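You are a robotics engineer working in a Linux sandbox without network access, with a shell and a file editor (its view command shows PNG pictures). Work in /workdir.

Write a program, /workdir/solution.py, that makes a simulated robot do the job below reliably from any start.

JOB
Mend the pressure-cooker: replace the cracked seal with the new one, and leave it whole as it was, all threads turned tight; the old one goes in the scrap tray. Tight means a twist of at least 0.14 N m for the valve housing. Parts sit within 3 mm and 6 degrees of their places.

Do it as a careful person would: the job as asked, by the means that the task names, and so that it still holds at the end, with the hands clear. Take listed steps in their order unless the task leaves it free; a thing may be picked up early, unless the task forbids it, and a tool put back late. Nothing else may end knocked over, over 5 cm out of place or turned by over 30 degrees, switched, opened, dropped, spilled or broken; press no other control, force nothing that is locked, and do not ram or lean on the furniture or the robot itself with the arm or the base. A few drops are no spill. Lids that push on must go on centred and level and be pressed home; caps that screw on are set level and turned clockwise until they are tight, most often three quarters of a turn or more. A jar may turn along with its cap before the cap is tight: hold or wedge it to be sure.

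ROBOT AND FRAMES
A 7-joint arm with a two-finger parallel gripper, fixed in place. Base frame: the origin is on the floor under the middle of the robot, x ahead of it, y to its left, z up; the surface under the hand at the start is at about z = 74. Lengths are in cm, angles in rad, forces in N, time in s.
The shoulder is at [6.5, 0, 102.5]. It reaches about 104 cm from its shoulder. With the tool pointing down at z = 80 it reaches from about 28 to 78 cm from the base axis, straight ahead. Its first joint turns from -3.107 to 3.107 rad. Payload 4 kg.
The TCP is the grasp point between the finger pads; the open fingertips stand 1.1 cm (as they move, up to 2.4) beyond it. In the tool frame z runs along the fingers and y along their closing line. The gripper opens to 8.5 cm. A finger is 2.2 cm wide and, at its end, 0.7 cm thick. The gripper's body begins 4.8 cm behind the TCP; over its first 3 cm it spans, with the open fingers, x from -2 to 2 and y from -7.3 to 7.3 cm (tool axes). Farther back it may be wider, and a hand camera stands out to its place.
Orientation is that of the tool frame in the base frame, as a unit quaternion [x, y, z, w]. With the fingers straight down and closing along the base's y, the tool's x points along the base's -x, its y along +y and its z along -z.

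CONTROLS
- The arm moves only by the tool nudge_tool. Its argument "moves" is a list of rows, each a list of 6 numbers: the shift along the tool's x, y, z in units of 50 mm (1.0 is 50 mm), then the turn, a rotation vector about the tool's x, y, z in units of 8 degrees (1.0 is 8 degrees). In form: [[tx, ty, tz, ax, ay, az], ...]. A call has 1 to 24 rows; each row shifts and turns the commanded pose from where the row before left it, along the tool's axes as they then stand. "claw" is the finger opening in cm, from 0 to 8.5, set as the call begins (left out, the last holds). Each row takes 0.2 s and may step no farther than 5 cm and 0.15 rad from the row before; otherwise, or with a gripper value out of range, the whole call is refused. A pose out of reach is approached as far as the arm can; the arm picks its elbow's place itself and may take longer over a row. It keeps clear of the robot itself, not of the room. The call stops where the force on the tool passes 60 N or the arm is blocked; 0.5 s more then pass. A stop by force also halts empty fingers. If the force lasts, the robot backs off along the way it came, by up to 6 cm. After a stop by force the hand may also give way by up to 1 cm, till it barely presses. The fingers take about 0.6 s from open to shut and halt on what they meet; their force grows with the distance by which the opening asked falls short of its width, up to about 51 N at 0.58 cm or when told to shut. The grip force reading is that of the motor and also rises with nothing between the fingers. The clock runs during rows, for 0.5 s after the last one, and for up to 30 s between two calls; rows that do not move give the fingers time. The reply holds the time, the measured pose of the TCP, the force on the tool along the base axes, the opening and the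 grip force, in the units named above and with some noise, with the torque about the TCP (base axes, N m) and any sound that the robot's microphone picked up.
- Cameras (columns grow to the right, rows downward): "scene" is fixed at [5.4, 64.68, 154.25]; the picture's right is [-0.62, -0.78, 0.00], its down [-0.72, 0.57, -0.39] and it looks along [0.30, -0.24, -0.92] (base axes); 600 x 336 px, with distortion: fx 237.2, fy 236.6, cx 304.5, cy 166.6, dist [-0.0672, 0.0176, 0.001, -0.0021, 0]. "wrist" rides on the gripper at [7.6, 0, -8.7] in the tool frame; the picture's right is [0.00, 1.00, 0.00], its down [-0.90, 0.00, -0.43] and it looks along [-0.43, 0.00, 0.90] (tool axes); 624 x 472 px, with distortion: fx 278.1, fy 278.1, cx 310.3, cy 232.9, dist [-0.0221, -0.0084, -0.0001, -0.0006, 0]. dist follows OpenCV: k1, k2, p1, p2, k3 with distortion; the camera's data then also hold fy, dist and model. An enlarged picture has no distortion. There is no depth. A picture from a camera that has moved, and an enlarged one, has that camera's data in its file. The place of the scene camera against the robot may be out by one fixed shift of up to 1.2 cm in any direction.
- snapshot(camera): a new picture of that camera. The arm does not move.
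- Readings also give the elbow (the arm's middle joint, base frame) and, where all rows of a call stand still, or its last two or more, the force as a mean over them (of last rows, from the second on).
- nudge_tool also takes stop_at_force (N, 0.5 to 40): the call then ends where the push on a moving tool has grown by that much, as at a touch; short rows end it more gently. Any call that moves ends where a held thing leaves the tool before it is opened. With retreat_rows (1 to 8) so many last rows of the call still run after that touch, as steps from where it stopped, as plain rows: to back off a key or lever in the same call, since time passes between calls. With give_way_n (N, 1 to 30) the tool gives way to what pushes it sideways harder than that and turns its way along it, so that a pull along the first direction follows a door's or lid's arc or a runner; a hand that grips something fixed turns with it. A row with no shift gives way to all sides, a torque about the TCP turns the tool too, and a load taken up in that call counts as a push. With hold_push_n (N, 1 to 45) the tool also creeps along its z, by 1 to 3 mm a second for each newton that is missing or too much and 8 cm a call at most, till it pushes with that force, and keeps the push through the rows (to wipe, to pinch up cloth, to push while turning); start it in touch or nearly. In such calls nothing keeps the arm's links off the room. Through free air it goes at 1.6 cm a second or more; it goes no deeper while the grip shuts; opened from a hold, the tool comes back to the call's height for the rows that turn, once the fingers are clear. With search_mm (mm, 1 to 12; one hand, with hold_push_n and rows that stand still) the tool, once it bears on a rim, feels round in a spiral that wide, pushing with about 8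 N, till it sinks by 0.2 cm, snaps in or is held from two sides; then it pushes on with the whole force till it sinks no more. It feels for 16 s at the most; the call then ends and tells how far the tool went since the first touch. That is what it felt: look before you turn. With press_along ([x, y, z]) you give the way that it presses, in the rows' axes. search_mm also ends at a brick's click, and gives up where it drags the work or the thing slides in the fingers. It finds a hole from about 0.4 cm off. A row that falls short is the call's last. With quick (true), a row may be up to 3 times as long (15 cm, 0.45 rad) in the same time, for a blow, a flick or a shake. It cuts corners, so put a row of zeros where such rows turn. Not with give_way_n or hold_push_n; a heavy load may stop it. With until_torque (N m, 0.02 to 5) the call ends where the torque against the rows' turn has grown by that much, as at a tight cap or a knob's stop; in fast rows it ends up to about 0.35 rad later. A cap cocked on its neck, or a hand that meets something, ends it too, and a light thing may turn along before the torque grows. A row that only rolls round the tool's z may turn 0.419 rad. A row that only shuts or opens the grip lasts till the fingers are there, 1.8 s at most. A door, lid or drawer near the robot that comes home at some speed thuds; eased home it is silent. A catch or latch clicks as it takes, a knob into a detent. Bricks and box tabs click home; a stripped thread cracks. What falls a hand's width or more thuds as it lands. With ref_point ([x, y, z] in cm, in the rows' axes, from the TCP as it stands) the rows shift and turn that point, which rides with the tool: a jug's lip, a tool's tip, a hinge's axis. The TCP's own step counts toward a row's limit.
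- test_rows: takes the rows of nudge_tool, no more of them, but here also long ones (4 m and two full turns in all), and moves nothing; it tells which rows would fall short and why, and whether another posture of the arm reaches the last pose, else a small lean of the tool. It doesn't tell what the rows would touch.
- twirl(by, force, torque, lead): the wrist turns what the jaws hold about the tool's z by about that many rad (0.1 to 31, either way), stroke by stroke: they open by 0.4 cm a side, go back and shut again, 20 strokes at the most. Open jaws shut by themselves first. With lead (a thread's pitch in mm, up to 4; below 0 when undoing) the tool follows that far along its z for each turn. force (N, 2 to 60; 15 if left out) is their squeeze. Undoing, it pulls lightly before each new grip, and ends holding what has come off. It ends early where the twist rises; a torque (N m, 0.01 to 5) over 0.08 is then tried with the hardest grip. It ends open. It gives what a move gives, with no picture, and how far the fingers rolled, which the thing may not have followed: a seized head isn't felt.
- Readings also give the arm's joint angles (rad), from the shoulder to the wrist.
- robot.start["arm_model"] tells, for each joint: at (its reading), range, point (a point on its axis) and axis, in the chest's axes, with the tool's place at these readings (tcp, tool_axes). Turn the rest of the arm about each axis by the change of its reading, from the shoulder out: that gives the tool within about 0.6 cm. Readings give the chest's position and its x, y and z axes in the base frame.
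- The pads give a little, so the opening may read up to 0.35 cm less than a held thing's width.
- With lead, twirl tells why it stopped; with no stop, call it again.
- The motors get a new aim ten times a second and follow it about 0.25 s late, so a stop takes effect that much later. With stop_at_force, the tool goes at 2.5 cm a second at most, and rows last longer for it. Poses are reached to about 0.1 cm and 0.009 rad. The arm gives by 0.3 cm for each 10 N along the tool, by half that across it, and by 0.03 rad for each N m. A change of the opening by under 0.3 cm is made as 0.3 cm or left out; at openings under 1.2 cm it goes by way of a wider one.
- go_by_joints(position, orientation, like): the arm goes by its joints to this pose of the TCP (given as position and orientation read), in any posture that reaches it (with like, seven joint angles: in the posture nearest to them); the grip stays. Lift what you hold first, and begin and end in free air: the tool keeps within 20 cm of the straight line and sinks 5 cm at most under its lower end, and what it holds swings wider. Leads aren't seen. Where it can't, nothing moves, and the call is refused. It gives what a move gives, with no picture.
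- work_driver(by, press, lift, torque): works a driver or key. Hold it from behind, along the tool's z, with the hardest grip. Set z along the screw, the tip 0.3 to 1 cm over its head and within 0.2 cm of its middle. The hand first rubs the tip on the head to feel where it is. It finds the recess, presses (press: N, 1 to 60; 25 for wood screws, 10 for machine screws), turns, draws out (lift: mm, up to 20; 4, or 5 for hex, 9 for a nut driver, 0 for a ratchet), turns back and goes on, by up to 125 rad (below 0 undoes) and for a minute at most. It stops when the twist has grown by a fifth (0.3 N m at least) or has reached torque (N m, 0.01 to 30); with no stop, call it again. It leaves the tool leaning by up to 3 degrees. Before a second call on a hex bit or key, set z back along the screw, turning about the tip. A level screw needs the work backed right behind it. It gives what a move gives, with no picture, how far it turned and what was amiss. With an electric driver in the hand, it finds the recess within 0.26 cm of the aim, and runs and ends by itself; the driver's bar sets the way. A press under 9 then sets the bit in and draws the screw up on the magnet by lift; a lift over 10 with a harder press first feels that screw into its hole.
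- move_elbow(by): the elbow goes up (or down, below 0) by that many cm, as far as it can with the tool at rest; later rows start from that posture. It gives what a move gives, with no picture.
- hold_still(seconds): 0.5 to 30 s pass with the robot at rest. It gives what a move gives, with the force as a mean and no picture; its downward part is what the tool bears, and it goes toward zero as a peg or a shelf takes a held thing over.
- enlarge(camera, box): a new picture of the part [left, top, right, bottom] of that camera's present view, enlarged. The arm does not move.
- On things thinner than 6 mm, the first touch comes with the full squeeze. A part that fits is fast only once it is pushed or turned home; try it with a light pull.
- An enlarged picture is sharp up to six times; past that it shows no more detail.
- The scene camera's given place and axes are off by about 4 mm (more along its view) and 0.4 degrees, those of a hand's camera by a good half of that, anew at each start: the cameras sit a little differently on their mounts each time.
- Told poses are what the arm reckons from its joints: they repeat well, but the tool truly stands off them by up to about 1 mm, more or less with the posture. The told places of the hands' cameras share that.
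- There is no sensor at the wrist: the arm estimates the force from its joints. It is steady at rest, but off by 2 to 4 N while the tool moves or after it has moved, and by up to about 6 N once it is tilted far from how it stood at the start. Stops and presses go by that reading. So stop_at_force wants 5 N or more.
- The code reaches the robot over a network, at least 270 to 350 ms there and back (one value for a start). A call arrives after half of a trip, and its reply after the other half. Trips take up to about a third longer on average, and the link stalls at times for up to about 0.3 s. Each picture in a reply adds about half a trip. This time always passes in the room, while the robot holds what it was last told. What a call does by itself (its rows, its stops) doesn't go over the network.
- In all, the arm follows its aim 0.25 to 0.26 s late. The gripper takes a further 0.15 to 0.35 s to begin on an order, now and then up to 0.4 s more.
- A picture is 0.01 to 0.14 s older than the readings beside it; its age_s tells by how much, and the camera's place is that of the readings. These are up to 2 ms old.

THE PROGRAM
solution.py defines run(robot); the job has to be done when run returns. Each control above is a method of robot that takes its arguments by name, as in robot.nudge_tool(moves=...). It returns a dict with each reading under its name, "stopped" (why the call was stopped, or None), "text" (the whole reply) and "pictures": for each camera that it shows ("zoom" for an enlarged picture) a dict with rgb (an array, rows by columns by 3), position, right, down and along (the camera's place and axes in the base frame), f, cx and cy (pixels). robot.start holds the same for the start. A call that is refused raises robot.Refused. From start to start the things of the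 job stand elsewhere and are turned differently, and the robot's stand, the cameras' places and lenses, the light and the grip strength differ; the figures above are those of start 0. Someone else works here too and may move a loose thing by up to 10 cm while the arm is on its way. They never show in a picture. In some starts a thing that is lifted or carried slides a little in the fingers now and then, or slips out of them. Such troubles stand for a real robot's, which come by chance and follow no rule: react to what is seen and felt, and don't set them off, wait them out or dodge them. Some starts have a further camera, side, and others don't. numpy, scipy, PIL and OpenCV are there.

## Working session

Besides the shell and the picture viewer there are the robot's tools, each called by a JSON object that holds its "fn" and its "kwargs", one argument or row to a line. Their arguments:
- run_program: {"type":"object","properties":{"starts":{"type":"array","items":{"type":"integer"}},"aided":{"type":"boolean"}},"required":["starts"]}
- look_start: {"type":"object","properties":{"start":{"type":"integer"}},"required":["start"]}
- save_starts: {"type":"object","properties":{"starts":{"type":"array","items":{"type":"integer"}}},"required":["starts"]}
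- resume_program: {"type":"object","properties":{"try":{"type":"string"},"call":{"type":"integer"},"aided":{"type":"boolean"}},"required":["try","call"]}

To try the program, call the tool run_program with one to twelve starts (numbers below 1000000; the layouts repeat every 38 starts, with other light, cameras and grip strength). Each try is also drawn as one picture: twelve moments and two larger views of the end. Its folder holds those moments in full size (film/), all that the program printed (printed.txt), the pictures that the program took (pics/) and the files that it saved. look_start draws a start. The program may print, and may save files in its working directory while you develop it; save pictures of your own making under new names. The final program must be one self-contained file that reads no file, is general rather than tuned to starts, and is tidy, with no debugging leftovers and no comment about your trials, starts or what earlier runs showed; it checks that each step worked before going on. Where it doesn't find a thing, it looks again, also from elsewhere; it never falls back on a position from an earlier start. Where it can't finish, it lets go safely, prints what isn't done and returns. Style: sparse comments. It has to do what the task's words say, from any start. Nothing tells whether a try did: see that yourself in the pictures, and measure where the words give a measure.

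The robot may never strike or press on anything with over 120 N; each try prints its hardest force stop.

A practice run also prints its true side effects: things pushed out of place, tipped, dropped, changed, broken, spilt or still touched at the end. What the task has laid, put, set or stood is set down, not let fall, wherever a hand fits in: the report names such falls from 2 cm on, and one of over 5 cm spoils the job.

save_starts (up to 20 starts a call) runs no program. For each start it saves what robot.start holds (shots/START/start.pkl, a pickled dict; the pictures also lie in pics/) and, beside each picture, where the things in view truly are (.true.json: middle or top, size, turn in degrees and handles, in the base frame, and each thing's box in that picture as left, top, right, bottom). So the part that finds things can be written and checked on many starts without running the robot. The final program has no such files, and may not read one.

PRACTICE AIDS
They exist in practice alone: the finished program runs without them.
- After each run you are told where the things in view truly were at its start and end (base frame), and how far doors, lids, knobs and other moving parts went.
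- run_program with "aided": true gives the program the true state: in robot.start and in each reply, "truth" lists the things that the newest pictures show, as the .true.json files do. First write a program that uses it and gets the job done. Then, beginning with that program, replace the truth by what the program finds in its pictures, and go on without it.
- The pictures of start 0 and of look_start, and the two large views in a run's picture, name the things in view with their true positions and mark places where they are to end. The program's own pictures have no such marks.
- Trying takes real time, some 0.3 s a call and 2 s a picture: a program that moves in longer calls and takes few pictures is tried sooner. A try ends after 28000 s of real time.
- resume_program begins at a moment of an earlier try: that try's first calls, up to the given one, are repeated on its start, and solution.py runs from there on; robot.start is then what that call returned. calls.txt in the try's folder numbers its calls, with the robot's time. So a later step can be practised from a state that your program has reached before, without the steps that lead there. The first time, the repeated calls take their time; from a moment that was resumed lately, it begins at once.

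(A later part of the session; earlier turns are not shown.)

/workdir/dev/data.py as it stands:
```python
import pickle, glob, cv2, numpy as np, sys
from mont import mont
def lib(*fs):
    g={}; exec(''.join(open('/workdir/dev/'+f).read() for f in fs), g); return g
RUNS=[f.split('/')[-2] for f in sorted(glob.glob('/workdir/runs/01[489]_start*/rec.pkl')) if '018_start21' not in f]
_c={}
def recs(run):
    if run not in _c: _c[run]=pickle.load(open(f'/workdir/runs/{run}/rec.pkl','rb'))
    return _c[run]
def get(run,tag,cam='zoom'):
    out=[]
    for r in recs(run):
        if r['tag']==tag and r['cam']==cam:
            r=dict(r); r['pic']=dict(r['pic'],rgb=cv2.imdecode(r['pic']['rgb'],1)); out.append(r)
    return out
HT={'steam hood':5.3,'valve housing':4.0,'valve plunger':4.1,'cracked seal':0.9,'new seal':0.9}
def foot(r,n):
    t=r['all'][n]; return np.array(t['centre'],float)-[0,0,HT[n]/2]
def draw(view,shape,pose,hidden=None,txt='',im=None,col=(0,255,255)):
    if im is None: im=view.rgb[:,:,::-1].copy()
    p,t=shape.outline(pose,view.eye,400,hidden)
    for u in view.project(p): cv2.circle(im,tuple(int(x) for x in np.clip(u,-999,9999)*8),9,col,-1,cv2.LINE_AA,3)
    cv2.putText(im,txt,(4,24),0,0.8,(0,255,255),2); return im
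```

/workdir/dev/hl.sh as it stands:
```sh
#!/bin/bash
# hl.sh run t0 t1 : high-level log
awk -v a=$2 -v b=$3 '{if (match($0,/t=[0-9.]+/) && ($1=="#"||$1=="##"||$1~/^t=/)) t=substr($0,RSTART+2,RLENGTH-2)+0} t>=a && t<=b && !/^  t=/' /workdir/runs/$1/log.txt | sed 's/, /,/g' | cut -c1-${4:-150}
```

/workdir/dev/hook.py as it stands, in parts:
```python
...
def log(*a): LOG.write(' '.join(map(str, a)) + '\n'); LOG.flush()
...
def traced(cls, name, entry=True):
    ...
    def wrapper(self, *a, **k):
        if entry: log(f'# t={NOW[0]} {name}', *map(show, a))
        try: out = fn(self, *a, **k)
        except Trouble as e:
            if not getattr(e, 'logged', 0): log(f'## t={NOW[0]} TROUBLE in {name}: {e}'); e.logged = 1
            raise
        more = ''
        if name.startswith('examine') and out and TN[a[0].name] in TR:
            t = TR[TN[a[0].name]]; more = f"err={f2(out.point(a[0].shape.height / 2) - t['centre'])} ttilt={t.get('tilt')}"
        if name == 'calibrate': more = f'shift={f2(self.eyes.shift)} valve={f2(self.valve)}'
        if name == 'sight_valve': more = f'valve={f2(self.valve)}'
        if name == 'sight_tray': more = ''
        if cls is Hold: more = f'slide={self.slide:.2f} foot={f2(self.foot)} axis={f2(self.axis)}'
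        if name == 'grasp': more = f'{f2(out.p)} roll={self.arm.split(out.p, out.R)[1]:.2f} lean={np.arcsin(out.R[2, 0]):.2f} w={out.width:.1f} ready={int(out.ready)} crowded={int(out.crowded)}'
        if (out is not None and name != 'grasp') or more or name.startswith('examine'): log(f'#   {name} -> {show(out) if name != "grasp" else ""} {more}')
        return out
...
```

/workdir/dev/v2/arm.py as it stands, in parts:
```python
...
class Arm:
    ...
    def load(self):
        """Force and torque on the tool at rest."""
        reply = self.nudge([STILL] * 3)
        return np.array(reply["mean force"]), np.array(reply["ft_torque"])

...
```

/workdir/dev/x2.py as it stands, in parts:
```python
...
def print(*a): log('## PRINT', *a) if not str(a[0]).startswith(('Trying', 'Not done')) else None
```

```bash
cd /workdir/dev; for s in 12 13; do echo "== $s"; grep -E '^## ' ../runs/027_start$s/log.txt | sed 's/^## //; s/TROUBLE in //' | cut -c1-100; done; ./hl.sh 027_start12 100 125 170
```

```text
== 12
FAILED hood the arm did not arrive: out of reach
DROP housing t=267.2 at [37.29, 35.9, 82.43]
STOOD housing in 101s tilt=0
DROP housing t=390.0 at [37.29, 35.9, 85.4]
STOOD housing in 80s tilt=0
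DROP plunger t=533.7 at [37.2, 35.89, 86.71]
t=667.4 search: the plunger is not to be seen
t=837.2 search: the plunger is not to be seen
t=1007.4 search: the plunger is not to be seen
t=1183.3 search: the plunger is not to be seen
t=1360.4 search: the plunger is not to be seen
t=1541.9 search: the plunger is not to be seen
t=1722.9 search: the plunger is not to be seen
t=1907.7 search: the plunger is not to be seen
FAILED plunger the plunger is not to be seen
DROP new seal t=1948.0 at [38.2, 33.89, 87.56]
STOOD new seal in 29s tilt=180
END 1984.3
== 13
FAILED hood the arm did not arrive: out of reach
DROP housing t=270.6 at [33.17, 27.85, 82.43]
t=305.0 take: the housing is not between the fingers
t=321.3 take: the housing is not between the fingers
t=340.4 take: the housing is not between the fingers
t=356.5 take: the housing is not between the fingers
t=378.6 take: the housing is not between the fingers
t=458.0 take: the housing is not between the fingers
t=538.9 find: the housing does not show clearly
t=593.9 find: the housing does not show clearly
FAILED housing the housing does not show clearly
DROP plunger t=660.8 at [33.14, 27.82, 85.4]
t=891.2 take: the fingers missed the plunger
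t=943.4 take: the fingers missed the plunger
t=966.1 take: the fingers missed the plunger
t=986.0 take: the plunger is not between the fingers
t=1009.2 take: the fingers missed the plunger
t=1060.2 take: the plunger is not between the fingers
t=1113.5 find: the plunger does not show clearly
t=1185.1 find: the plunger does not show clearly
FAILED plunger the plunger does not show clearly
DROP new seal t=1218.4 at [33.14, 27.82, 86.71]
STOOD new seal in 33s tilt=0
END 1259.1
#   follow -> True slide=0.00 foot=[-0.58,0.0,3.59] axis=[0.15,0.0,-0.99]
#   free_spot -> [26.26,40.04,74.0] 
## FAILED hood the arm did not arrive: out of reach
# t=115.0 back_off
#   free_spot -> [26.26,40.04,74.0] 
# t=117.1 put_down [26.26,40.04,74.0]
#   follow -> True slide=0.00 foot=[-0.58,0.0,3.59] axis=[0.15,0.0,-0.99]
# t=124.6 lower 74.00
#   examine -> Pose([35.58,41.35,75.27] tilt 105 s=0.58) err=[-0.06,-0.01,-0.14] ttilt=106
#   search -> Pose([35.58,41.35,75.27] tilt 105 s=0.58) 
#   grasp ->  [35.32,41.84,76.92] roll=1.11 lean=0.20 w=2.2 ready=0 crowded=0
#   examine -> Pose([35.47,41.47,75.22] tilt 105 s=0.68) err=[-0.17,0.11,-0.19] ttilt=106
   fit pic99 n=35 span=0.5 Pose([28.68,59.79,88.73] tilt 19 s=0.16) d=[0.48,-1.09,-0.27] cpu=1.2
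#   examine -> None 
   fit pic100 n=21 span=1.8 Pose([29.28,40.53,75.15] tilt 98 s=0.28) d=[-1.39,3.48,1.15] cpu=0.9
#   examine -> None 
   fit pic101 n=21 span=1.8 Pose([68.44,1.2,73.85] tilt 5 s=0.31) d=[0.96,0.72,-0.15] cpu=0.9
#   examine -> None 
   fit pic102 n=21 span=4.0 Pose([36.54,57.36,87.49] tilt 94 s=0.36) d=[1.84,-3.52,1.14] cpu=1.3
#   examine -> None 
   fit pic103 n=21 span=4.0 Pose([23.37,55.39,87.77] tilt 109 s=0.25) d=[1.67,-5.5,1.41] cpu=1.2
#   examine -> None 
   fit pic104 n=21 span=4.0 Pose([26.13,54.78,87.18] tilt 41 s=0.42) d=[1.18,-0.48,0.82] cpu=1.2
#   examine -> None 
   fit pic105 n=21 span=4.0 Pose([35.89,52.75,87.84] tilt 107 s=0.18) d=[4.44,-2.51,1.48] cpu=1.2
#   examine -> None 
   fit pic106 n=21 span=5.5 Pose([58.77,47.14,75.85] tilt 110 s=0.32) d=[-3.16,-2.89,1.45] cpu=1.3
#   examine -> None 
#   examine -> Pose([35.65,41.38,75.3] tilt 104 s=0.51) err=[-0.02,0.02,-0.11] ttilt=106
   fit pic121 n=35 span=0.5 Pose([28.62,60.51,88.79] tilt 14 s=0.26) d=[0.42,-0.38,-0.21] cpu=1.1
#   examine -> None 
   fit pic122 n=21 span=1.8 Pose([51.08,32.16,75.16] tilt 95 s=0.22) d=[0.94,1.62,1.16] cpu=1.0
#   examine -> None 
   fit pic123 n=21 span=4.0 Pose([23.07,65.43,87.71] tilt 103 s=0.26) d=[-1.88,-1.09,1.36] cpu=1.2
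#   examine -> None 
   fit pic124 n=21 span=4.0 Pose([19.07,56.32,87.43] tilt 99 s=0.34) d=[-2.63,-4.56,1.08] cpu=1.3
#   examine -> None 
   fit pic125 n=21 span=4.0 Pose([19.35,55.54,87.32] tilt 96 s=0.34) d=[-5.6,0.28,0.97] cpu=1.3
#   examine -> None 
   fit pic126 n=21 span=4.0 Pose([34.91,55.91,87.68] tilt 107 s=0.33) d=[3.46,0.65,1.32] cpu=1.3
#   examine -> None 
#   examine -> Pose([35.39,41.73,75.13] tilt 105 s=0.73) err=[-0.27,0.36,-0.31] ttilt=106
   fit pic129 n=21 span=1.8 Pose([48.76,31.13,75.61] tilt 112 s=0.28) d=[0.47,-1.62,1.61] cpu=1.0
#   examine -> None 
   fit pic130 n=21 span=1.8 Pose([44.56,26.47,75.24] tilt 98 s=0.31) d=[1.08,3.49,1.24] cpu=1.0
#   examine -> None 
   fit pic131 n=21 span=1.8 Pose([81.03,6.45,75.23] tilt 100 s=0.38) d=[3.17,-1.9,1.23] cpu=1.0
#   examine -> None 
   fit pic132 n=21 span=5.5 Pose([63.55,47.38,75.89] tilt 109 s=0.29) d=[1.46,-2.32,1.49] cpu=1.2
#   examine -> None 
#   examine -> Pose([35.45,41.46,75.17] tilt 105 s=0.68) err=[-0.21,0.1,-0.26] ttilt=106
#   search -> Pose([35.45,41.46,75.17] tilt 105 s=0.68) 
#   grasp ->  [35.18,41.95,76.92] roll=1.11 lean=0.20 w=2.2 ready=0 crowded=0
#   examine -> Pose([35.46,41.47,75.19] tilt 105 s=0.68) err=[-0.2,0.1,-0.25] ttilt=106
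   fit pic170 n=35 span=0.5 Pose([28.88,59.76,88.83] tilt 16 s=0.18) d=[0.68,-1.13,-0.17] cpu=1.1
#   examine -> None 
   fit pic171 n=21 span=1.8 Pose([28.97,40.78,75.28] tilt 98 s=0.28) d=[-1.55,3.81,1.28] cpu=0.8
#   examine -> None 
   fit pic172 n=21 span=1.8 Pose([56.63,48.89,75.9] tilt 110 s=0.34) d=[2.24,-0.16,1.5] cpu=1.0
#   examine -> None 
   fit pic173 n=21 span=1.8 Pose([67.9,49.55,76.37] tilt 120 s=0.27) d=[-1.95,-2.31,1.97] cpu=0.9
#   examine -> None 
   fit pic174 n=21 span=1.8 Pose([68.64,0.71,73.93] tilt 5 s=0.31) d=[0.9,-0.05,-0.07] cpu=1.0
#   examine -> None 
   fit pic175 n=21 span=4.0 Pose([36.35,57.69,87.47] tilt 97 s=0.36) d=[1.65,-3.2,1.11] cpu=1.3
#   examine -> None 
   fit pic176 n=21 span=4.0 Pose([23.26,55.39,87.68] tilt 106 s=0.25) d=[1.57,-5.5,1.32] cpu=1.2
#   examine -> None 
   fit pic177 n=21 span=4.0 Pose([26.17,54.9,87.11] tilt 42 s=0.41) d=[1.22,-0.35,0.76] cpu=1.2
#   examine -> None 
   fit pic178 n=21 span=4.0 Pose([36.69,59.6,87.75] tilt 107 s=0.18) d=[5.25,4.34,1.39] cpu=1.3
#   examine -> None 
   fit pic179 n=21 span=5.5 Pose([59.08,46.87,75.96] tilt 110 s=0.32) d=[-2.84,-3.12,1.56] cpu=1.3
#   examine -> None 
#   examine -> Pose([35.63,41.4,75.36] tilt 104 s=0.51) err=[-0.04,0.03,-0.03] ttilt=106
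   fit pic194 n=35 span=0.5 Pose([28.63,60.49,88.85] tilt 14 s=0.26) d=[0.43,-0.4,-0.15] cpu=1.1
#   examine -> None 
   fit pic195 n=21 span=4.0 Pose([20.48,60.66,88.1] tilt 113 s=0.26) d=[-4.47,-5.85,1.75] cpu=1.2
#   examine -> None 
   fit pic196 n=21 span=4.0 Pose([19.13,56.25,87.52] tilt 99 s=0.33) d=[-2.56,-4.64,1.16] cpu=1.2
#   examine -> None 
   fit pic197 n=21 span=4.0 Pose([19.33,55.64,87.42] tilt 97 s=0.36) d=[-5.62,0.38,1.07] cpu=1.3
#   examine -> None 
   fit pic198 n=21 span=4.0 Pose([35.27,55.2,87.83] tilt 106 s=0.32) d=[3.82,-0.06,1.48] cpu=1.2
#   examine -> None 
#   examine -> Pose([35.46,41.62,75.29] tilt 105 s=0.67) err=[-0.2,0.25,-0.15] ttilt=106
   fit pic201 n=21 span=1.8 Pose([48.74,31.16,75.61] tilt 113 s=0.29) d=[0.63,-1.57,1.61] cpu=0.9
#   examine -> None 
   fit pic202 n=21 span=1.8 Pose([44.35,26.78,75.21] tilt 99 s=0.31) d=[1.01,3.64,1.21] cpu=0.9
#   examine -> None 
   fit pic203 n=21 span=1.8 Pose([80.13,5.72,75.22] tilt 101 s=0.37) d=[2.75,-2.23,1.22] cpu=1.0
#   examine -> None 
   fit pic204 n=21 span=5.5 Pose([63.52,47.35,75.94] tilt 108 s=0.29) d=[1.5,-2.36,1.54] cpu=1.1
#   examine -> None 
#   examine -> Pose([35.45,41.48,75.07] tilt 104 s=0.69) err=[-0.2,0.12,-0.33] ttilt=106
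#   search -> Pose([35.45,41.48,75.07] tilt 104 s=0.69) 
#   grasp ->  [35.18,41.97,76.92] roll=1.11 lean=0.20 w=2.2 ready=0 crowded=0
#   examine -> Pose([35.47,41.48,75.19] tilt 105 s=0.68) err=[-0.17,0.13,-0.22] ttilt=106
   fit pic243 n=35 span=0.5 Pose([28.96,59.72,88.89] tilt 17 s=0.19) d=[0.76,-1.17,-0.11] cpu=1.0
#   examine -> None 
   fit pic244 n=21 span=1.8 Pose([29.08,37.65,75.11] tilt 98 s=0.23) d=[-1.4,0.8,1.11] cpu=0.9
#   examine -> None 
   fit pic245 n=21 span=1.8 Pose([68.39,50.43,75.82] tilt 106 s=0.25) d=[-1.47,-1.44,1.42] cpu=0.9
#   examine -> None 
   fit pic246 n=21 span=1.8 Pose([68.43,1.1,73.94] tilt 1 s=0.30) d=[1.08,1.09,-0.06] cpu=0.8
#   examine -> None 
   fit pic247 n=21 span=4.0 Pose([37.86,58.93,87.59] tilt 99 s=0.33) d=[3.16,-1.95,1.24] cpu=1.2
#   examine -> None 
   fit pic248 n=21 span=4.0 Pose([23.59,55.1,88.06] tilt 114 s=0.25) d=[1.89,-5.79,1.71] cpu=1.2
#   examine -> None 
   fit pic249 n=21 span=4.0 Pose([26.16,54.78,87.16] tilt 41 s=0.40) d=[1.21,-0.48,0.81] cpu=1.2
#   examine -> None 
   fit pic250 n=21 span=4.0 Pose([35.24,57.71,87.99] tilt 109 s=0.16) d=[3.79,2.45,1.63] cpu=1.1
#   examine -> None 
   fit pic251 n=21 span=5.5 Pose([55.23,51.66,75.54] tilt 103 s=0.34) d=[-6.72,1.6,1.14] cpu=1.3
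#   examine -> None 
#   examine -> Pose([35.67,41.38,75.26] tilt 104 s=0.50) err=[0.0,0.02,-0.14] ttilt=106
   fit pic266 n=35 span=0.5 Pose([28.35,60.07,89.23] tilt 12 s=0.26) d=[0.15,-0.82,0.23] cpu=1.1
#   examine -> None 
   fit pic267 n=21 span=1.8 Pose([51.22,32.09,75.1] tilt 95 s=0.26) d=[1.06,1.59,1.1] cpu=1.0
#   examine -> None 
   fit pic268 n=21 span=4.0 Pose([23.12,65.38,87.8] tilt 105 s=0.24) d=[-1.83,-1.14,1.44] cpu=1.2
#   examine -> None 
   fit pic269 n=21 span=4.0 Pose([18.88,56.99,87.46] tilt 102 s=0.33) d=[-2.82,-3.9,1.1] cpu=1.2
#   examine -> None 
   fit pic270 n=21 span=4.0 Pose([19.32,55.63,87.33] tilt 97 s=0.36) d=[-5.63,0.37,0.98] cpu=1.2
#   examine -> None 
   fit pic271 n=21 span=4.0 Pose([35.4,55.17,87.83] tilt 106 s=0.33) d=[3.95,-0.09,1.48] cpu=1.2
#   examine -> None 
#   examine -> Pose([35.46,41.65,75.23] tilt 105 s=0.77) err=[-0.2,0.28,-0.21] ttilt=106
   fit pic274 n=21 span=1.8 Pose([48.77,31.16,75.66] tilt 114 s=0.27) d=[0.6,-1.59,1.66] cpu=0.8
#   examine -> None 
   fit pic275 n=21 span=1.8 Pose([44.2,26.84,75.27] tilt 99 s=0.31) d=[0.74,3.55,1.27] cpu=0.9
#   examine -> None 
   fit pic276 n=21 span=1.8 Pose([78.78,4.31,75.1] tilt 100 s=0.36) d=[1.66,-3.35,1.1] cpu=1.0
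#   examine -> None 
   fit pic277 n=21 span=5.5 Pose([64.83,43.3,75.62] tilt 100 s=0.29) d=[2.76,-6.4,1.22] cpu=1.1
#   examine -> None 
#   examine -> Pose([35.47,41.47,75.19] tilt 105 s=0.69) err=[-0.16,0.12,-0.24] ttilt=106
#   search -> Pose([35.47,41.47,75.19] tilt 105 s=0.69) 
#   grasp ->  [35.21,41.96,76.92] roll=1.10 lean=0.20 w=2.2 ready=0 crowded=0
#   examine -> Pose([35.51,41.46,75.25] tilt 105 s=0.69) err=[-0.14,0.09,-0.2] ttilt=106
   fit pic316 n=35 span=0.5 Pose([29.0,59.6,88.89] tilt 19 s=0.21) d=[0.8,-1.29,-0.11] cpu=1.2
#   examine -> None 
   fit pic317 n=21 span=1.8 Pose([28.98,40.8,75.27] tilt 99 s=0.30) d=[-1.66,3.81,1.27] cpu=1.0
#   examine -> None 
   fit pic318 n=21 span=1.8 Pose([67.66,49.37,75.97] tilt 111 s=0.25) d=[-2.21,-2.5,1.57] cpu=0.9
#   examine -> None 
   fit pic319 n=21 span=1.8 Pose([68.45,1.09,73.77] tilt 5 s=0.31) d=[0.73,0.32,-0.23] cpu=1.0
#   examine -> None 
   fit pic320 n=21 span=4.0 Pose([37.46,59.37,87.5] tilt 102 s=0.35) d=[2.76,-1.52,1.14] cpu=1.3
#   examine -> None 
   fit pic321 n=21 span=4.0 Pose([23.54,55.09,87.97] tilt 113 s=0.24) d=[1.84,-5.79,1.62] cpu=1.2
#   examine -> None 
   fit pic322 n=21 span=4.0 Pose([26.11,54.75,86.97] tilt 42 s=0.39) d=[1.16,-0.51,0.62] cpu=1.2
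#   examine -> None 
   fit pic323 n=21 span=4.0 Pose([31.14,58.81,87.91] tilt 105 s=0.18) d=[-0.31,3.55,1.56] cpu=1.3
#   examine -> None 
   fit pic324 n=21 span=5.5 Pose([59.22,46.85,75.89] tilt 110 s=0.32) d=[-2.76,-3.16,1.49] cpu=1.3
#   examine -> None 
#   examine -> Pose([35.66,41.39,75.28] tilt 104 s=0.53) err=[-0.01,0.03,-0.13] ttilt=106
   fit pic340 n=35 span=0.5 Pose([28.36,60.09,89.22] tilt 12 s=0.23) d=[0.16,-0.8,0.22] cpu=1.1
#   examine -> None 
   fit pic341 n=21 span=1.8 Pose([51.51,31.8,75.39] tilt 103 s=0.23) d=[1.36,1.27,1.39] cpu=1.0
#   examine -> None 
   fit pic342 n=21 span=1.8 Pose([56.02,50.42,76.21] tilt 108 s=0.35) d=[1.76,1.36,1.81] cpu=1.0
#   examine -> None 
   fit pic343 n=21 span=4.0 Pose([21.5,63.38,88.65] tilt 123 s=0.22) d=[-3.45,-3.13,2.29] cpu=1.2
#   examine -> None 
   fit pic344 n=21 span=4.0 Pose([18.94,56.56,87.13] tilt 99 s=0.35) d=[-2.76,-4.33,0.77] cpu=1.3
#   examine -> None 
   fit pic345 n=21 span=4.0 Pose([19.37,55.53,87.39] tilt 96 s=0.35) d=[-5.58,0.28,1.04] cpu=1.3
#   examine -> None 
   fit pic346 n=21 span=4.0 Pose([34.99,55.99,87.98] tilt 108 s=0.33) d=[3.54,0.73,1.62] cpu=1.3
#   examine -> None 
#   examine -> Pose([35.53,41.59,75.3] tilt 105 s=0.70) err=[-0.13,0.22,-0.14] ttilt=106
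   fit pic349 n=21 span=1.8 Pose([48.81,31.15,75.63] tilt 113 s=0.28) d=[0.64,-1.68,1.63] cpu=0.9
#   examine -> None 
   fit pic350 n=21 span=1.8 Pose([44.17,26.58,75.18] tilt 99 s=0.30) d=[0.71,3.48,1.18] cpu=0.9
#   examine -> None 
   fit pic351 n=21 span=1.8 Pose([80.31,5.85,75.15] tilt 101 s=0.38) d=[3.08,-1.87,1.15] cpu=1.0
#   examine -> None 
   fit pic352 n=21 span=5.5 Pose([63.49,47.24,75.78] tilt 106 s=0.26) d=[1.38,-2.45,1.38] cpu=1.2
#   examine -> None 
#   examine -> Pose([35.52,41.46,75.31] tilt 106 s=0.66) err=[-0.14,0.08,-0.14] ttilt=106
#   search -> Pose([35.52,41.46,75.31] tilt 106 s=0.66) 
#   grasp ->  [35.25,41.94,76.92] roll=1.12 lean=0.20 w=2.2 ready=0 crowded=0
#   examine -> Pose([35.49,41.46,75.18] tilt 105 s=0.68) err=[-0.17,0.1,-0.24] ttilt=106
   fit pic392 n=35 span=0.5 Pose([29.04,59.6,89.01] tilt 16 s=0.17) d=[0.84,-1.29,0.01] cpu=1.2
#   examine -> None 
   fit pic393 n=21 span=1.8 Pose([28.92,40.7,75.31] tilt 99 s=0.29) d=[-1.63,3.9,1.31] cpu=1.0
#   examine -> None 
   fit pic394 n=21 span=1.8 Pose([57.21,48.91,75.98] tilt 109 s=0.26) d=[2.75,-0.12,1.58] cpu=0.9
#   examine -> None 
   fit pic395 n=21 span=1.8 Pose([67.6,49.3,75.78] tilt 105 s=0.27) d=[-2.31,-2.56,1.38] cpu=0.9
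#   examine -> None 
   fit pic396 n=21 span=1.8 Pose([68.58,0.79,73.82] tilt 4 s=0.31) d=[1.2,0.66,-0.18] cpu=0.9
#   examine -> None 
   fit pic397 n=21 span=4.0 Pose([36.47,57.44,87.43] tilt 95 s=0.38) d=[1.77,-3.45,1.08] cpu=1.3
#   examine -> None 
   fit pic398 n=21 span=4.0 Pose([23.57,55.0,87.89] tilt 112 s=0.25) d=[1.87,-5.89,1.53] cpu=1.2
#   examine -> None 
   fit pic399 n=21 span=4.0 Pose([26.2,55.1,87.15] tilt 41 s=0.40) d=[1.26,-0.16,0.8] cpu=1.2
#   examine -> None 
   fit pic400 n=21 span=4.0 Pose([31.17,58.64,87.9] tilt 105 s=0.18) d=[-0.28,3.38,1.55] cpu=1.2
#   examine -> None 
   fit pic401 n=21 span=5.5 Pose([65.45,44.69,74.28] tilt 9 s=0.32) d=[3.48,-5.31,-0.12] cpu=1.4
#   examine -> None 
#   examine -> Pose([35.64,41.37,75.38] tilt 105 s=0.51) err=[-0.01,0.01,-0.03] ttilt=106
   fit pic418 n=35 span=0.5 Pose([28.4,59.86,89.54] tilt 12 s=0.24) d=[0.2,-1.02,0.54] cpu=1.0
#   examine -> None 
   fit pic419 n=21 span=1.8 Pose([65.79,-2.01,75.23] tilt 95 s=0.29) d=[1.04,-0.73,1.23] cpu=0.8
#   examine -> None 
   fit pic420 n=21 span=4.0 Pose([20.55,60.69,88.13] tilt 115 s=0.25) d=[-4.4,-5.83,1.77] cpu=1.1
#   examine -> None 
   fit pic421 n=21 span=4.0 Pose([19.16,56.15,87.46] tilt 98 s=0.34) d=[-2.54,-4.74,1.1] cpu=1.2
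#   examine -> None 
   fit pic422 n=21 span=4.0 Pose([19.3,55.65,87.25] tilt 96 s=0.35) d=[-5.65,0.39,0.89] cpu=1.3
#   examine -> None 
   fit pic423 n=21 span=4.0 Pose([35.03,55.96,87.93] tilt 109 s=0.33) d=[3.58,0.71,1.58] cpu=1.3
#   examine -> None 
#   examine -> Pose([35.47,41.61,75.27] tilt 105 s=0.76) err=[-0.19,0.24,-0.17] ttilt=106
   fit pic426 n=21 span=1.8 Pose([48.75,31.13,75.64] tilt 114 s=0.28) d=[0.5,-1.6,1.64] cpu=1.0
#   examine -> None 
   fit pic427 n=21 span=1.8 Pose([43.96,26.77,75.25] tilt 99 s=0.33) d=[0.39,3.36,1.25] cpu=1.1
#   examine -> None 
   fit pic428 n=21 span=1.8 Pose([80.09,5.61,75.24] tilt 101 s=0.37) d=[2.55,-2.43,1.24] cpu=1.2
#   examine -> None 
   fit pic429 n=21 span=5.5 Pose([63.53,47.37,75.85] tilt 107 s=0.28) d=[1.45,-2.35,1.45] cpu=1.4
#   examine -> None 
#   examine -> Pose([35.44,41.48,75.14] tilt 105 s=0.68) err=[-0.2,0.12,-0.28] ttilt=106
#   search -> Pose([35.44,41.48,75.14] tilt 105 s=0.68) 
#   grasp ->  [35.18,41.97,76.92] roll=1.11 lean=0.20 w=2.2 ready=0 crowded=0
#   examine -> Pose([35.47,41.47,75.21] tilt 105 s=0.69) err=[-0.18,0.11,-0.23] ttilt=106
   fit pic468 n=35 span=0.5 Pose([28.81,59.87,88.74] tilt 16 s=0.18) d=[0.61,-1.02,-0.26] cpu=1.4
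#   examine -> None 
   fit pic469 n=21 span=1.8 Pose([29.13,40.8,75.36] tilt 99 s=0.28) d=[-1.71,3.92,1.36] cpu=1.2
#   examine -> None 
   fit pic470 n=21 span=1.8 Pose([68.28,50.49,74.35] tilt 8 s=0.26) d=[-1.57,-1.38,-0.05] cpu=1.0
#   examine -> None 
   fit pic471 n=21 span=4.0 Pose([36.49,57.43,87.7] tilt 96 s=0.34) d=[1.79,-3.46,1.35] cpu=1.5
#   examine -> None 
   fit pic472 n=21 span=4.0 Pose([23.34,55.41,87.78] tilt 109 s=0.27) d=[1.64,-5.48,1.43] cpu=1.4
#   examine -> None 
   fit pic473 n=21 span=4.0 Pose([26.18,54.76,87.15] tilt 41 s=0.40) d=[1.23,-0.5,0.79] cpu=1.4
#   examine -> None 
   fit pic474 n=21 span=4.0 Pose([35.89,60.79,88.04] tilt 110 s=0.20) d=[4.44,5.53,1.69] cpu=1.5
#   examine -> None 
   fit pic475 n=21 span=5.5 Pose([55.02,51.21,75.62] tilt 104 s=0.36) d=[-6.97,1.16,1.22] cpu=1.5
#   examine -> None 
#   examine -> Pose([35.68,41.39,75.23] tilt 104 s=0.51) err=[0.01,0.03,-0.17] ttilt=106
   fit pic490 n=35 span=0.5 Pose([28.36,59.83,89.57] tilt 12 s=0.25) d=[0.16,-1.05,0.57] cpu=1.3
#   examine -> None 
   fit pic491 n=21 span=4.0 Pose([22.97,65.69,87.46] tilt 103 s=0.26) d=[-1.98,-0.83,1.11] cpu=1.5
#   examine -> None 
   fit pic492 n=21 span=4.0 Pose([19.05,56.49,87.49] tilt 99 s=0.33) d=[-2.65,-4.4,1.13] cpu=1.4
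#   examine -> None 
   fit pic493 n=21 span=4.0 Pose([19.33,55.66,87.43] tilt 96 s=0.35) d=[-5.61,0.4,1.08] cpu=1.4
#   examine -> None 
   fit pic494 n=21 span=4.0 Pose([35.24,55.3,87.67] tilt 107 s=0.33) d=[3.79,0.04,1.32] cpu=1.4
#   examine -> None 
#   examine -> Pose([35.41,41.73,75.14] tilt 105 s=0.72) err=[-0.24,0.36,-0.3] ttilt=106
   fit pic497 n=21 span=1.8 Pose([49.08,31.41,75.5] tilt 109 s=0.26) d=[0.82,-1.29,1.5] cpu=1.0
#   examine -> None 
   fit pic498 n=21 span=1.8 Pose([44.27,26.77,75.18] tilt 99 s=0.32) d=[0.37,3.49,1.18] cpu=1.1
#   examine -> None 
   fit pic499 n=21 span=1.8 Pose([79.25,4.82,75.17] tilt 101 s=0.38) d=[1.63,-3.35,1.17] cpu=1.2
#   examine -> None 
   fit pic500 n=21 span=5.5 Pose([65.57,46.62,75.56] tilt 102 s=0.29) d=[3.47,-3.11,1.16] cpu=1.4
#   examine -> None 
#   examine -> Pose([35.47,41.5,75.15] tilt 105 s=0.67) err=[-0.18,0.13,-0.27] ttilt=106
#   search -> Pose([35.47,41.5,75.15] tilt 105 s=0.67) 
#   grasp ->  [35.2,41.99,76.92] roll=1.11 lean=0.20 w=2.2 ready=0 crowded=0
#   examine -> Pose([35.48,41.48,75.19] tilt 105 s=0.68) err=[-0.17,0.12,-0.23] ttilt=106
   fit pic538 n=35 span=0.5 Pose([28.85,59.84,88.74] tilt 17 s=0.18) d=[0.65,-1.05,-0.26] cpu=1.3
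#   examine -> None 
   fit pic539 n=21 span=1.8 Pose([28.86,40.77,75.29] tilt 99 s=0.29) d=[-1.64,3.9,1.29] cpu=1.1
#   examine -> None 
   fit pic540 n=21 span=1.8 Pose([67.67,49.37,75.95] tilt 114 s=0.24) d=[-2.2,-2.53,1.55] cpu=1.0
#   examine -> None 
   fit pic541 n=21 span=1.8 Pose([68.59,0.79,73.94] tilt 3 s=0.31) d=[1.13,0.3,-0.06] cpu=1.1
#   examine -> None 
   fit pic542 n=21 span=4.0 Pose([37.69,59.15,87.68] tilt 100 s=0.36) d=[3.0,-1.74,1.33] cpu=1.5
#   examine -> None 
   fit pic543 n=21 span=4.0 Pose([23.27,55.45,87.7] tilt 112 s=0.29) d=[1.57,-5.44,1.34] cpu=1.4
#   examine -> None 
   fit pic544 n=21 span=4.0 Pose([26.13,54.91,87.02] tilt 42 s=0.42) d=[1.18,-0.35,0.67] cpu=1.4
#   examine -> None 
   fit pic545 n=21 span=4.0 Pose([28.06,53.47,88.01] tilt 109 s=0.20) d=[-3.39,-1.78,1.65] cpu=1.5
#   examine -> None 
   fit pic546 n=21 span=5.5 Pose([54.95,51.11,75.54] tilt 103 s=0.35) d=[-7.02,1.06,1.14] cpu=1.5
#   examine -> None 
#   examine -> Pose([35.66,41.41,75.25] tilt 104 s=0.52) err=[0.01,0.05,-0.16] ttilt=106
   fit pic562 n=35 span=0.5 Pose([28.29,60.29,88.99] tilt 10 s=0.24) d=[0.09,-0.59,-0.01] cpu=1.3
#   examine -> None 
   fit pic563 n=21 span=4.0 Pose([20.55,60.62,88.06] tilt 115 s=0.27) d=[-4.4,-5.89,1.71] cpu=1.4
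#   examine -> None 
   fit pic564 n=21 span=4.0 Pose([19.04,56.53,87.57] tilt 100 s=0.35) d=[-2.66,-4.36,1.21] cpu=1.4
#   examine -> None 
   fit pic565 n=21 span=4.0 Pose([19.32,55.7,87.48] tilt 97 s=0.34) d=[-5.63,0.44,1.12] cpu=1.4
#   examine -> None 
   fit pic566 n=21 span=4.0 Pose([35.11,55.85,88.09] tilt 109 s=0.34) d=[3.66,0.6,1.74] cpu=1.4
#   examine -> None 
#   examine -> Pose([35.48,41.64,75.26] tilt 105 s=0.72) err=[-0.19,0.26,-0.17] ttilt=106
   fit pic569 n=21 span=1.8 Pose([48.73,31.13,75.63] tilt 113 s=0.28) d=[0.45,-1.66,1.63] cpu=1.0
#   examine -> None 
   fit pic570 n=21 span=1.8 Pose([44.4,26.62,75.34] tilt 99 s=0.31) d=[0.84,3.53,1.34] cpu=1.1
#   examine -> None 
   fit pic571 n=21 span=1.8 Pose([80.8,6.4,75.27] tilt 100 s=0.39) d=[3.34,-1.56,1.27] cpu=1.1
#   examine -> None 
   fit pic572 n=21 span=5.5 Pose([63.6,47.5,75.85] tilt 107 s=0.29) d=[1.48,-2.19,1.45] cpu=1.4
#   examine -> None 
#   examine -> Pose([35.46,41.48,75.19] tilt 104 s=0.70) err=[-0.19,0.12,-0.22] ttilt=106
#   search -> Pose([35.46,41.48,75.19] tilt 104 s=0.70) 
#   grasp ->  [35.19,41.97,76.92] roll=1.11 lean=0.20 w=2.2 ready=0 crowded=0
#   examine -> Pose([35.43,41.48,75.11] tilt 105 s=0.69) err=[-0.21,0.12,-0.31] ttilt=106
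   fit pic611 n=35 span=0.5 Pose([29.01,59.6,88.93] tilt 18 s=0.17) d=[0.81,-1.28,-0.07] cpu=1.3
#   examine -> None 
   fit pic612 n=21 span=1.8 Pose([29.62,40.59,75.35] tilt 100 s=0.22) d=[-1.23,3.91,1.35] cpu=1.1
#   examine -> None 
   fit pic613 n=21 span=1.8 Pose([67.41,49.44,75.82] tilt 105 s=0.24) d=[-2.45,-2.44,1.42] cpu=1.0
#   examine -> None 
   fit pic614 n=21 span=1.8 Pose([68.36,1.23,73.92] tilt 3 s=0.32) d=[1.19,1.09,-0.08] cpu=1.1
#   examine -> None 
   fit pic615 n=21 span=4.0 Pose([36.52,57.31,87.39] tilt 94 s=0.36) d=[1.83,-3.57,1.03] cpu=1.5
#   examine -> None 
   fit pic616 n=21 span=4.0 Pose([23.56,55.06,87.86] tilt 114 s=0.25) d=[1.86,-5.83,1.51] cpu=1.4
#   examine -> None 
   fit pic617 n=21 span=4.0 Pose([26.07,54.81,87.0] tilt 41 s=0.39) d=[1.12,-0.45,0.65] cpu=1.4
#   examine -> None 
   fit pic618 n=21 span=4.0 Pose([27.97,53.49,87.96] tilt 110 s=0.21) d=[-3.48,-1.77,1.61] cpu=1.4
#   examine -> None 
   fit pic619 n=21 span=5.5 Pose([55.4,51.88,75.72] tilt 103 s=0.35) d=[-6.59,1.89,1.32] cpu=1.5
#   examine -> None 
#   examine -> Pose([35.66,41.39,75.31] tilt 104 s=0.51) err=[0.0,0.03,-0.1] ttilt=106
   fit pic634 n=35 span=0.5 Pose([28.41,59.83,89.56] tilt 12 s=0.24) d=[0.21,-1.05,0.56] cpu=1.3
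#   examine -> None 
   fit pic635 n=21 span=1.8 Pose([51.52,31.82,75.37] tilt 102 s=0.20) d=[1.33,1.22,1.37] cpu=1.2
#   examine -> None 
   fit pic636 n=21 span=4.0 Pose([23.07,65.55,87.63] tilt 103 s=0.27) d=[-1.87,-0.97,1.28] cpu=1.3
#   examine -> None 
   fit pic637 n=21 span=4.0 Pose([19.05,56.51,87.52] tilt 101 s=0.33) d=[-2.65,-4.38,1.17] cpu=1.5
#   examine -> None 
   fit pic638 n=21 span=4.0 Pose([19.33,55.62,87.26] tilt 97 s=0.36) d=[-5.62,0.36,0.9] cpu=1.4
#   examine -> None 
   fit pic639 n=21 span=4.0 Pose([35.58,55.36,87.61] tilt 108 s=0.36) d=[4.13,0.1,1.25] cpu=1.4
#   examine -> None 
#   examine -> Pose([35.4,41.73,75.13] tilt 105 s=0.72) err=[-0.26,0.36,-0.31] ttilt=106
   fit pic642 n=21 span=1.8 Pose([48.73,31.19,75.56] tilt 113 s=0.29) d=[0.49,-1.62,1.56] cpu=1.0
#   examine -> None 
   fit pic643 n=21 span=1.8 Pose([44.21,26.7,75.23] tilt 99 s=0.33) d=[0.65,3.44,1.23] cpu=1.1
#   examine -> None 
   fit pic644 n=21 span=1.8 Pose([80.43,5.99,75.13] tilt 100 s=0.38) d=[3.33,-1.66,1.13] cpu=1.1
#   examine -> None 
   fit pic645 n=21 span=5.5 Pose([63.56,47.39,75.9] tilt 107 s=0.29) d=[1.46,-2.36,1.5] cpu=1.4
#   examine -> None 
```

```bash
cd /workdir/dev; cat > hl.sh <<'E'
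#!/bin/bash
# hl.sh run t0 t1 [w] [maxlines]: high-level log
awk -v a=$2 -v b=$3 '{if (match($0,/^(#+| ) t=[0-9.]+/)) {s=substr($0,RSTART,RLENGTH); sub(/.*t=/,"",s); t=s+0}} t>=a && t<=b && !/^  t=/ && !/examine -> None/' /workdir/runs/$1/log.txt | sed 's/, /,/g; s/ cpu=.*//' | cut -c1-${4:-150} | head -${5:-50}
E
cat > lg.sh <<'E'
#!/bin/bash
# lg.sh run t0 t1 [w] [maxlines]: all lines
awk -v a=$2 -v b=$3 '{if (match($0,/^(#+| ) t=[0-9.]+/)) {s=substr($0,RSTART,RLENGTH); sub(/.*t=/,"",s); t=s+0}} t>=a && t<=b' /workdir/runs/$1/log.txt | sed 's/ j=\[[^]]*\]//; s/stop_at_force/saf/; s/the force on the tool changed.*/F/; s/, /,/g; s/ cpu=.*//' | cut -c1-${4:-160} | head -${5:-50}
E
./hl.sh 027_start12 533 600 130 30; ./lg.sh 027_start12 106 115 260 8
```

```text
## DROP plunger t=533.7 at [37.2,35.89,86.71]
# t=533.7 back_off
# t=538.4 clear_away plunger
# t=538.4 find plunger
#   grasp ->  [35.41,32.25,78.0] roll=0.00 lean=0.00 w=0.7 ready=1 crowded=0
   fit pic76 n=1 span=1.5 Pose([34.81,32.38,74.0] tilt 0 s=0.02) d=[-0.6,0.13,0.0]
   fit pic77 n=21 span=2.5 Pose([31.31,31.41,75.57] tilt 99 s=0.16) d=[-4.1,-0.84,1.57]
# t=546.2 search plunger []
# t=546.2 survey 0.83 52 114
#   survey -> [<<run_path>.View object at 0x7f163393c89,True] 
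   fit pic79 n=21 span=1.8 Pose([35.58,41.35,75.27] tilt 105 s=0.58) d=[0.71,-1.39,1.27]
#   examine -> Pose([35.58,41.35,75.27] tilt 105 s=0.58) err=[-0.06,-0.01,-0.14] ttilt=106
#   search -> Pose([35.58,41.35,75.27] tilt 105 s=0.58) 
#   grasp ->  [35.32,41.84,76.92] roll=1.11 lean=0.20 w=2.2 ready=0 crowded=0
   fit pic80 n=1 span=1.5 Pose([35.72,41.32,75.33] tilt 104 s=0.34) d=[0.08,0.08,0.0]
   fit pic81 n=21 span=2.5 Pose([34.89,42.07,74.06] tilt 2 s=0.29) d=[0.22,-0.97,0.06]
# t=564.9 search plunger [[34.67,43.04,74.84]]
# t=564.9 survey 0.95 52 114
#   survey -> [<<run_path>.View object at 0x7f163393cb9,True] 
   fit pic83 n=21 span=1.8 Pose([35.42,41.78,74.08] tilt 11 s=0.35) d=[0.51,-0.9,0.08]
   fit pic84 n=35 span=0.5 Pose([28.45,60.99,89.17] tilt 22 s=0.46) d=[0.25,0.1,0.17]
   fit pic85 n=21 span=1.8 Pose([30.97,54.27,75.27] tilt 101 s=0.33) d=[-2.79,3.18,1.27]
   fit pic86 n=21 span=1.8 Pose([47.76,18.46,74.99] tilt 98 s=0.30) d=[3.39,-1.69,0.99]
   fit pic87 n=21 span=1.8 Pose([9.17,46.58,75.24] tilt 99 s=0.31) d=[-2.49,2.64,1.24]
   fit pic88 n=21 span=1.8 Pose([55.9,49.91,75.84] tilt 102 s=0.33) d=[1.51,0.56,1.44]
   fit pic89 n=21 span=1.8 Pose([13.38,81.25,74.8] tilt 94 s=0.43) d=[-1.04,-3.18,0.8]
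   fit pic90 n=21 span=4.0 Pose([32.59,65.27,87.59] tilt 102 s=0.34) d=[-2.11,4.38,1.23]
   fit pic91 n=21 span=4.0 Pose([30.36,66.53,87.4] tilt 108 s=0.39) d=[-1.09,0.02,1.05]
   fit pic92 n=21 span=4.0 Pose([20.55,69.81,87.82] tilt 98 s=0.37) d=[-4.4,3.29,1.47]
   fit pic93 n=21 span=4.0 Pose([18.29,60.8,88.26] tilt 117 s=0.39) d=[-3.4,-0.09,1.9]
  t=108.9 nudge9  p=[26.26,40.13,98.51] F=[-2.2,1.3,-2.2] Tz=-0.25 gap=5.28 g=46.8  
  t=115.0 nudge4  p=[26.41,40.17,89.4] F=[-2.8,-0.5,0.3] Tz=-0.17 gap=5.28 g=46.8  ['out of reach,approached as far as the arm can: row 4 (row 4: joint 4 at its end (1 is at the shoulder); short']
## FAILED hood the arm did not arrive: out of reach
# t=115.0 back_off
```

```bash
cd /workdir/dev; python3 pv.py 3 520 027_start12:79,80,81; ./hl.sh 027_start13 295 345 140 30
```

```text
   fit pic36 n=2 span=1.5 Pose([35.11,23.25,78.0] tilt 180 s=0.57) d=[-0.09,-0.22,0.0]
#   examine -> Pose([35.11,23.25,78.0] tilt 180 s=0.57) err=[-0.29,-0.15,0.0] ttilt=180
#   find -> Pose([35.11,23.25,78.0] tilt 180 s=0.57) 
# t=299.7 take housing Pose([35.11,23.25,78.0] tilt 180 s=0.57)
#   grasp ->  [35.53,23.59,77.1] roll=0.00 lean=-0.55 w=4.0 ready=0 crowded=0
   fit pic37 n=2 span=0.6 Pose([35.04,23.26,78.0] tilt 180 s=0.45) d=[-0.07,0.01,0.0]
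## t=305.0 TROUBLE in take: the housing is not between the fingers
# t=305.0 back_off
# t=311.4 clear_away housing
# t=311.4 find housing
#   grasp ->  [35.65,23.18,77.1] roll=-0.79 lean=-0.55 w=4.0 ready=0 crowded=0
   fit pic38 n=2 span=1.5 Pose([35.08,23.39,78.0] tilt 180 s=0.57) d=[-0.03,0.13,0.0]
#   examine -> Pose([35.08,23.39,78.0] tilt 180 s=0.57) err=[-0.32,-0.01,0.0] ttilt=180
#   find -> Pose([35.08,23.39,78.0] tilt 180 s=0.57) 
# t=317.3 take housing Pose([35.08,23.39,78.0] tilt 180 s=0.57)
#   grasp ->  [35.62,23.32,77.1] roll=-0.79 lean=-0.55 w=4.0 ready=0 crowded=0
   fit pic39 n=2 span=0.6 Pose([35.17,23.47,78.0] tilt 180 s=0.48) d=[0.09,0.09,0.0]
## t=321.3 TROUBLE in take: the housing is not between the fingers
# t=321.3 back_off
# t=327.4 clear_away housing
# t=327.4 find housing
#   grasp ->  [35.13,23.92,77.1] roll=0.79 lean=-0.55 w=4.0 ready=0 crowded=0
   fit pic40 n=2 span=1.5 Pose([35.28,23.14,78.0] tilt 180 s=0.60) d=[0.2,-0.24,0.0]
#   examine -> Pose([35.28,23.14,78.0] tilt 180 s=0.60) err=[-0.12,-0.26,0.0] ttilt=180
#   find -> Pose([35.28,23.14,78.0] tilt 180 s=0.60) 
# t=335.1 take housing Pose([35.28,23.14,78.0] tilt 180 s=0.60)
#   grasp ->  [35.34,23.67,77.1] roll=0.79 lean=-0.55 w=4.0 ready=0 crowded=0
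   fit pic41 n=2 span=0.6 Pose([35.27,23.22,78.0] tilt 180 s=0.47) d=[-0.02,0.08,0.0]
## t=340.4 TROUBLE in take: the housing is not between the fingers
# t=340.4 back_off
```

View /workdir/dev/m.png

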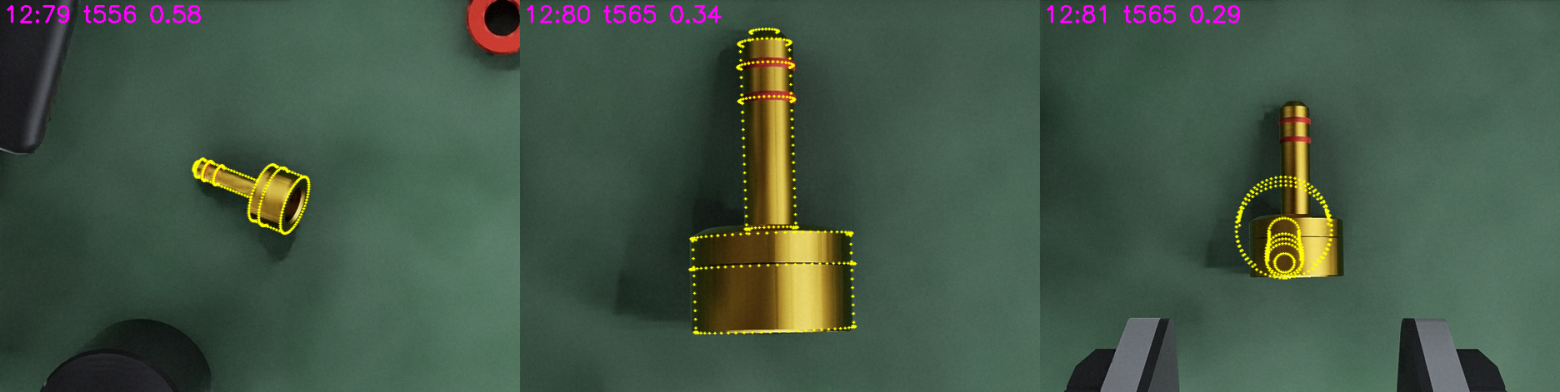

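```bash
cd /workdir/dev; for s in 14 15 16 17; do echo "== $s"; grep -E '^## ' ../runs/027_start$s/log.txt | sed 's/^## //; s/TROUBLE in //; s/ at \[.*//; s/is not between the fingers/NB/; s/does not show clearly/NC/; s/is not to be seen/NS/; s/\.[0-9] / /' | cut -c1-70 | tr '\n' ';' | cut -c1-1100; echo; done; python3 - <<'E'
import pickle
for s in (12,13,14,15,16,17):
    R=pickle.load(open(f'/workdir/runs/027_start{s}/rec.pkl','rb'))
    out=[];last={}
    for n,r in enumerate(R):
        for k in ('steam hood','valve housing','valve plunger','new seal'):
            t=r['truth'].get(k)
            if t:
                a=round(t.get('tilt',0)/15)*15
                if last.get(k,0)!=a: out.append(f'{k[-6:]}{a}@{n}')
                last[k]=a
    print(s,len(R),' '.join(out)[:600])
print(R[50]['truth']['valve housing'])
E
```

```text
== 14
DROP hood t=111.9;t=206 take: the hood NB;t=358 clear_away: the hood does not stay where it is put;t=403 take: the hood NB;t=564 clear_away: the hood does not stay where it is put;t=629 take: the hood has slipped out;t=631 back_off: the hood has slipped out;t=717 find: the hood NC;t=809 find: the hood NC;FAILED hood the hood NC;DROP housing t=960.6;t=1016 find: the arm did not arrive: stopped in row 5: the force on th;t=1034 find: the arm did not arrive: stopped in row 4: the force on th;t=1047 find: the arm did not arrive: stopped in row 5: the force on th;t=1059 find: the arm did not arrive: stopped in row 4: the force on th;t=1076 find: the arm did not arrive: stopped in row 4: the force on th;t=1087 find: the arm did not arrive: stopped in row 5: the force on th;t=1101 find: the arm did not arrive: stopped in row 4: the force on th;t=1121 find: the arm did not arrive: stopped in row 4: the force on th;FAILED housing the arm did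 not arrive: stopped in row 4: the force on ;t=1161 put_down: the plunger met something above the table;DROP plunger t=1234.4;t=1268 take: the plunger NB;t

== 15
DROP hood t=111.2;t=148 take: the hood NB;t=172 take: something is in the way of the hood;t=196 take: the hood NB;t=219 take: something is in the way of the hood;t=257 take: the arm did not arrive: stopped in row 6: the force on the;t=281 take: the hood NB;t=300 take: the hood NB;t=420 find: the hood NC;FAILED hood the hood NC;DROP housing t=568.9;t=621 take: the housing NB;t=633 take: the housing NB;t=644 take: the housing NB;t=658 take: the housing NB;t=680 unscrew: the fingers missed the housing;t=707 unscrew: the fingers missed the housing;t=763 find: the housing NC;t=780 find: the arm did not arrive: stopped in row 5: the force on the;FAILED housing the arm did not arrive: stopped in row 5: the force on ;DROP plunger t=843.8;t=949 take: the fingers missed the plunger;t=975 take: the plunger NB;t=996 take: the fingers missed the plunger;t=1062 find: the plunger NC;t=1124 take: the plunger NB;t=1164 take: the plunger NB;t=1196 take: the plunger NB;t=1212 take: the plunger NB;FAILED plunger the plunger NB;DROP new seal t=1248.1;t=1376 search: the new seal NS;t=1510 search: the new 

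== 16
DROP hood t=112.5;t=193 put_down: the hood has slipped out;t=229 grasp: the hood is out of reach;t=234 grasp: the hood is out of reach;t=237 grasp: the hood is out of reach;t=240 grasp: the hood is out of reach;t=242 grasp: the hood is out of reach;t=245 grasp: the hood is out of reach;t=247 grasp: the hood is out of reach;FAILED hood the hood is out of reach;DROP housing t=389.4;t=455 find: the housing NC;t=495 find: the housing NC;t=533 find: the housing NC;t=571 find: the housing NC;t=607 find: the housing NC;t=646 find: the housing NC;t=685 find: the housing NC;t=722 find: the housing NC;FAILED housing the housing NC;DROP plunger t=791.7;t=907 take: the plunger NB;t=923 take: the plunger NB;t=962 take: the plunger NB;t=1139 take: the fingers missed the plunger;t=1157 take: the plunger NB;t=1216 take: the plunger NB;t=1381 take: the plunger NB;t=1439 find: the plunger NC;FAILED plunger the plunger NC;DROP new seal t=1474.2;STOOD new seal in 33s tilt=180;END 1515.2;

== 17
FAILED hood the arm did not arrive: out of reach;DROP housing t=264.2;STOOD housing in 108s tilt=0;DROP housing t=395.1;t=432 take: the housing NB;t=447 find: the arm did not arrive: out of reach;t=451 find: the arm did not arrive: out of reach;STOOD housing in 141s tilt=0;FAILED plunger the arm did not arrive: out of reach;FAILED new seal the arm did not arrive: out of reach;END 654.5;

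12 655 ousing60@32 ousing180@38 ousing90@40 ousing0@46 ousing90@53 ousing0@61 lunger105@76 w seal180@650
13 262 ousing180@32 ousing90@50 lunger105@110
14 294 m hood90@18 ousing90@172 lunger15@185 lunger0@191 lunger105@197
15 742 m hood90@21 ousing90@67 lunger105@118 w seal90@194
16 363 m hood45@18 m hood180@24 m hood90@26 ousing90@55 lunger105@180 w seal180@356
17 94 ousing90@34 ousing0@48 ousing90@55 ousing0@71
{'name': 'valve housing', 'centre': [56.5, 16.1, 76.0], 'size': [4.0, 4.0, 4.0], 'yaw': 3.0, 'tilt': 0, 'foot_top_z': [74.0, 78.0], 't': 371.9}
```

```bash
cd /workdir/dev; python3 pv.py 4 400 027_start13:36,37,39,52 027_start14:19,20,21,22 027_start16:56,57,58,24
```

```text
(no output)
```

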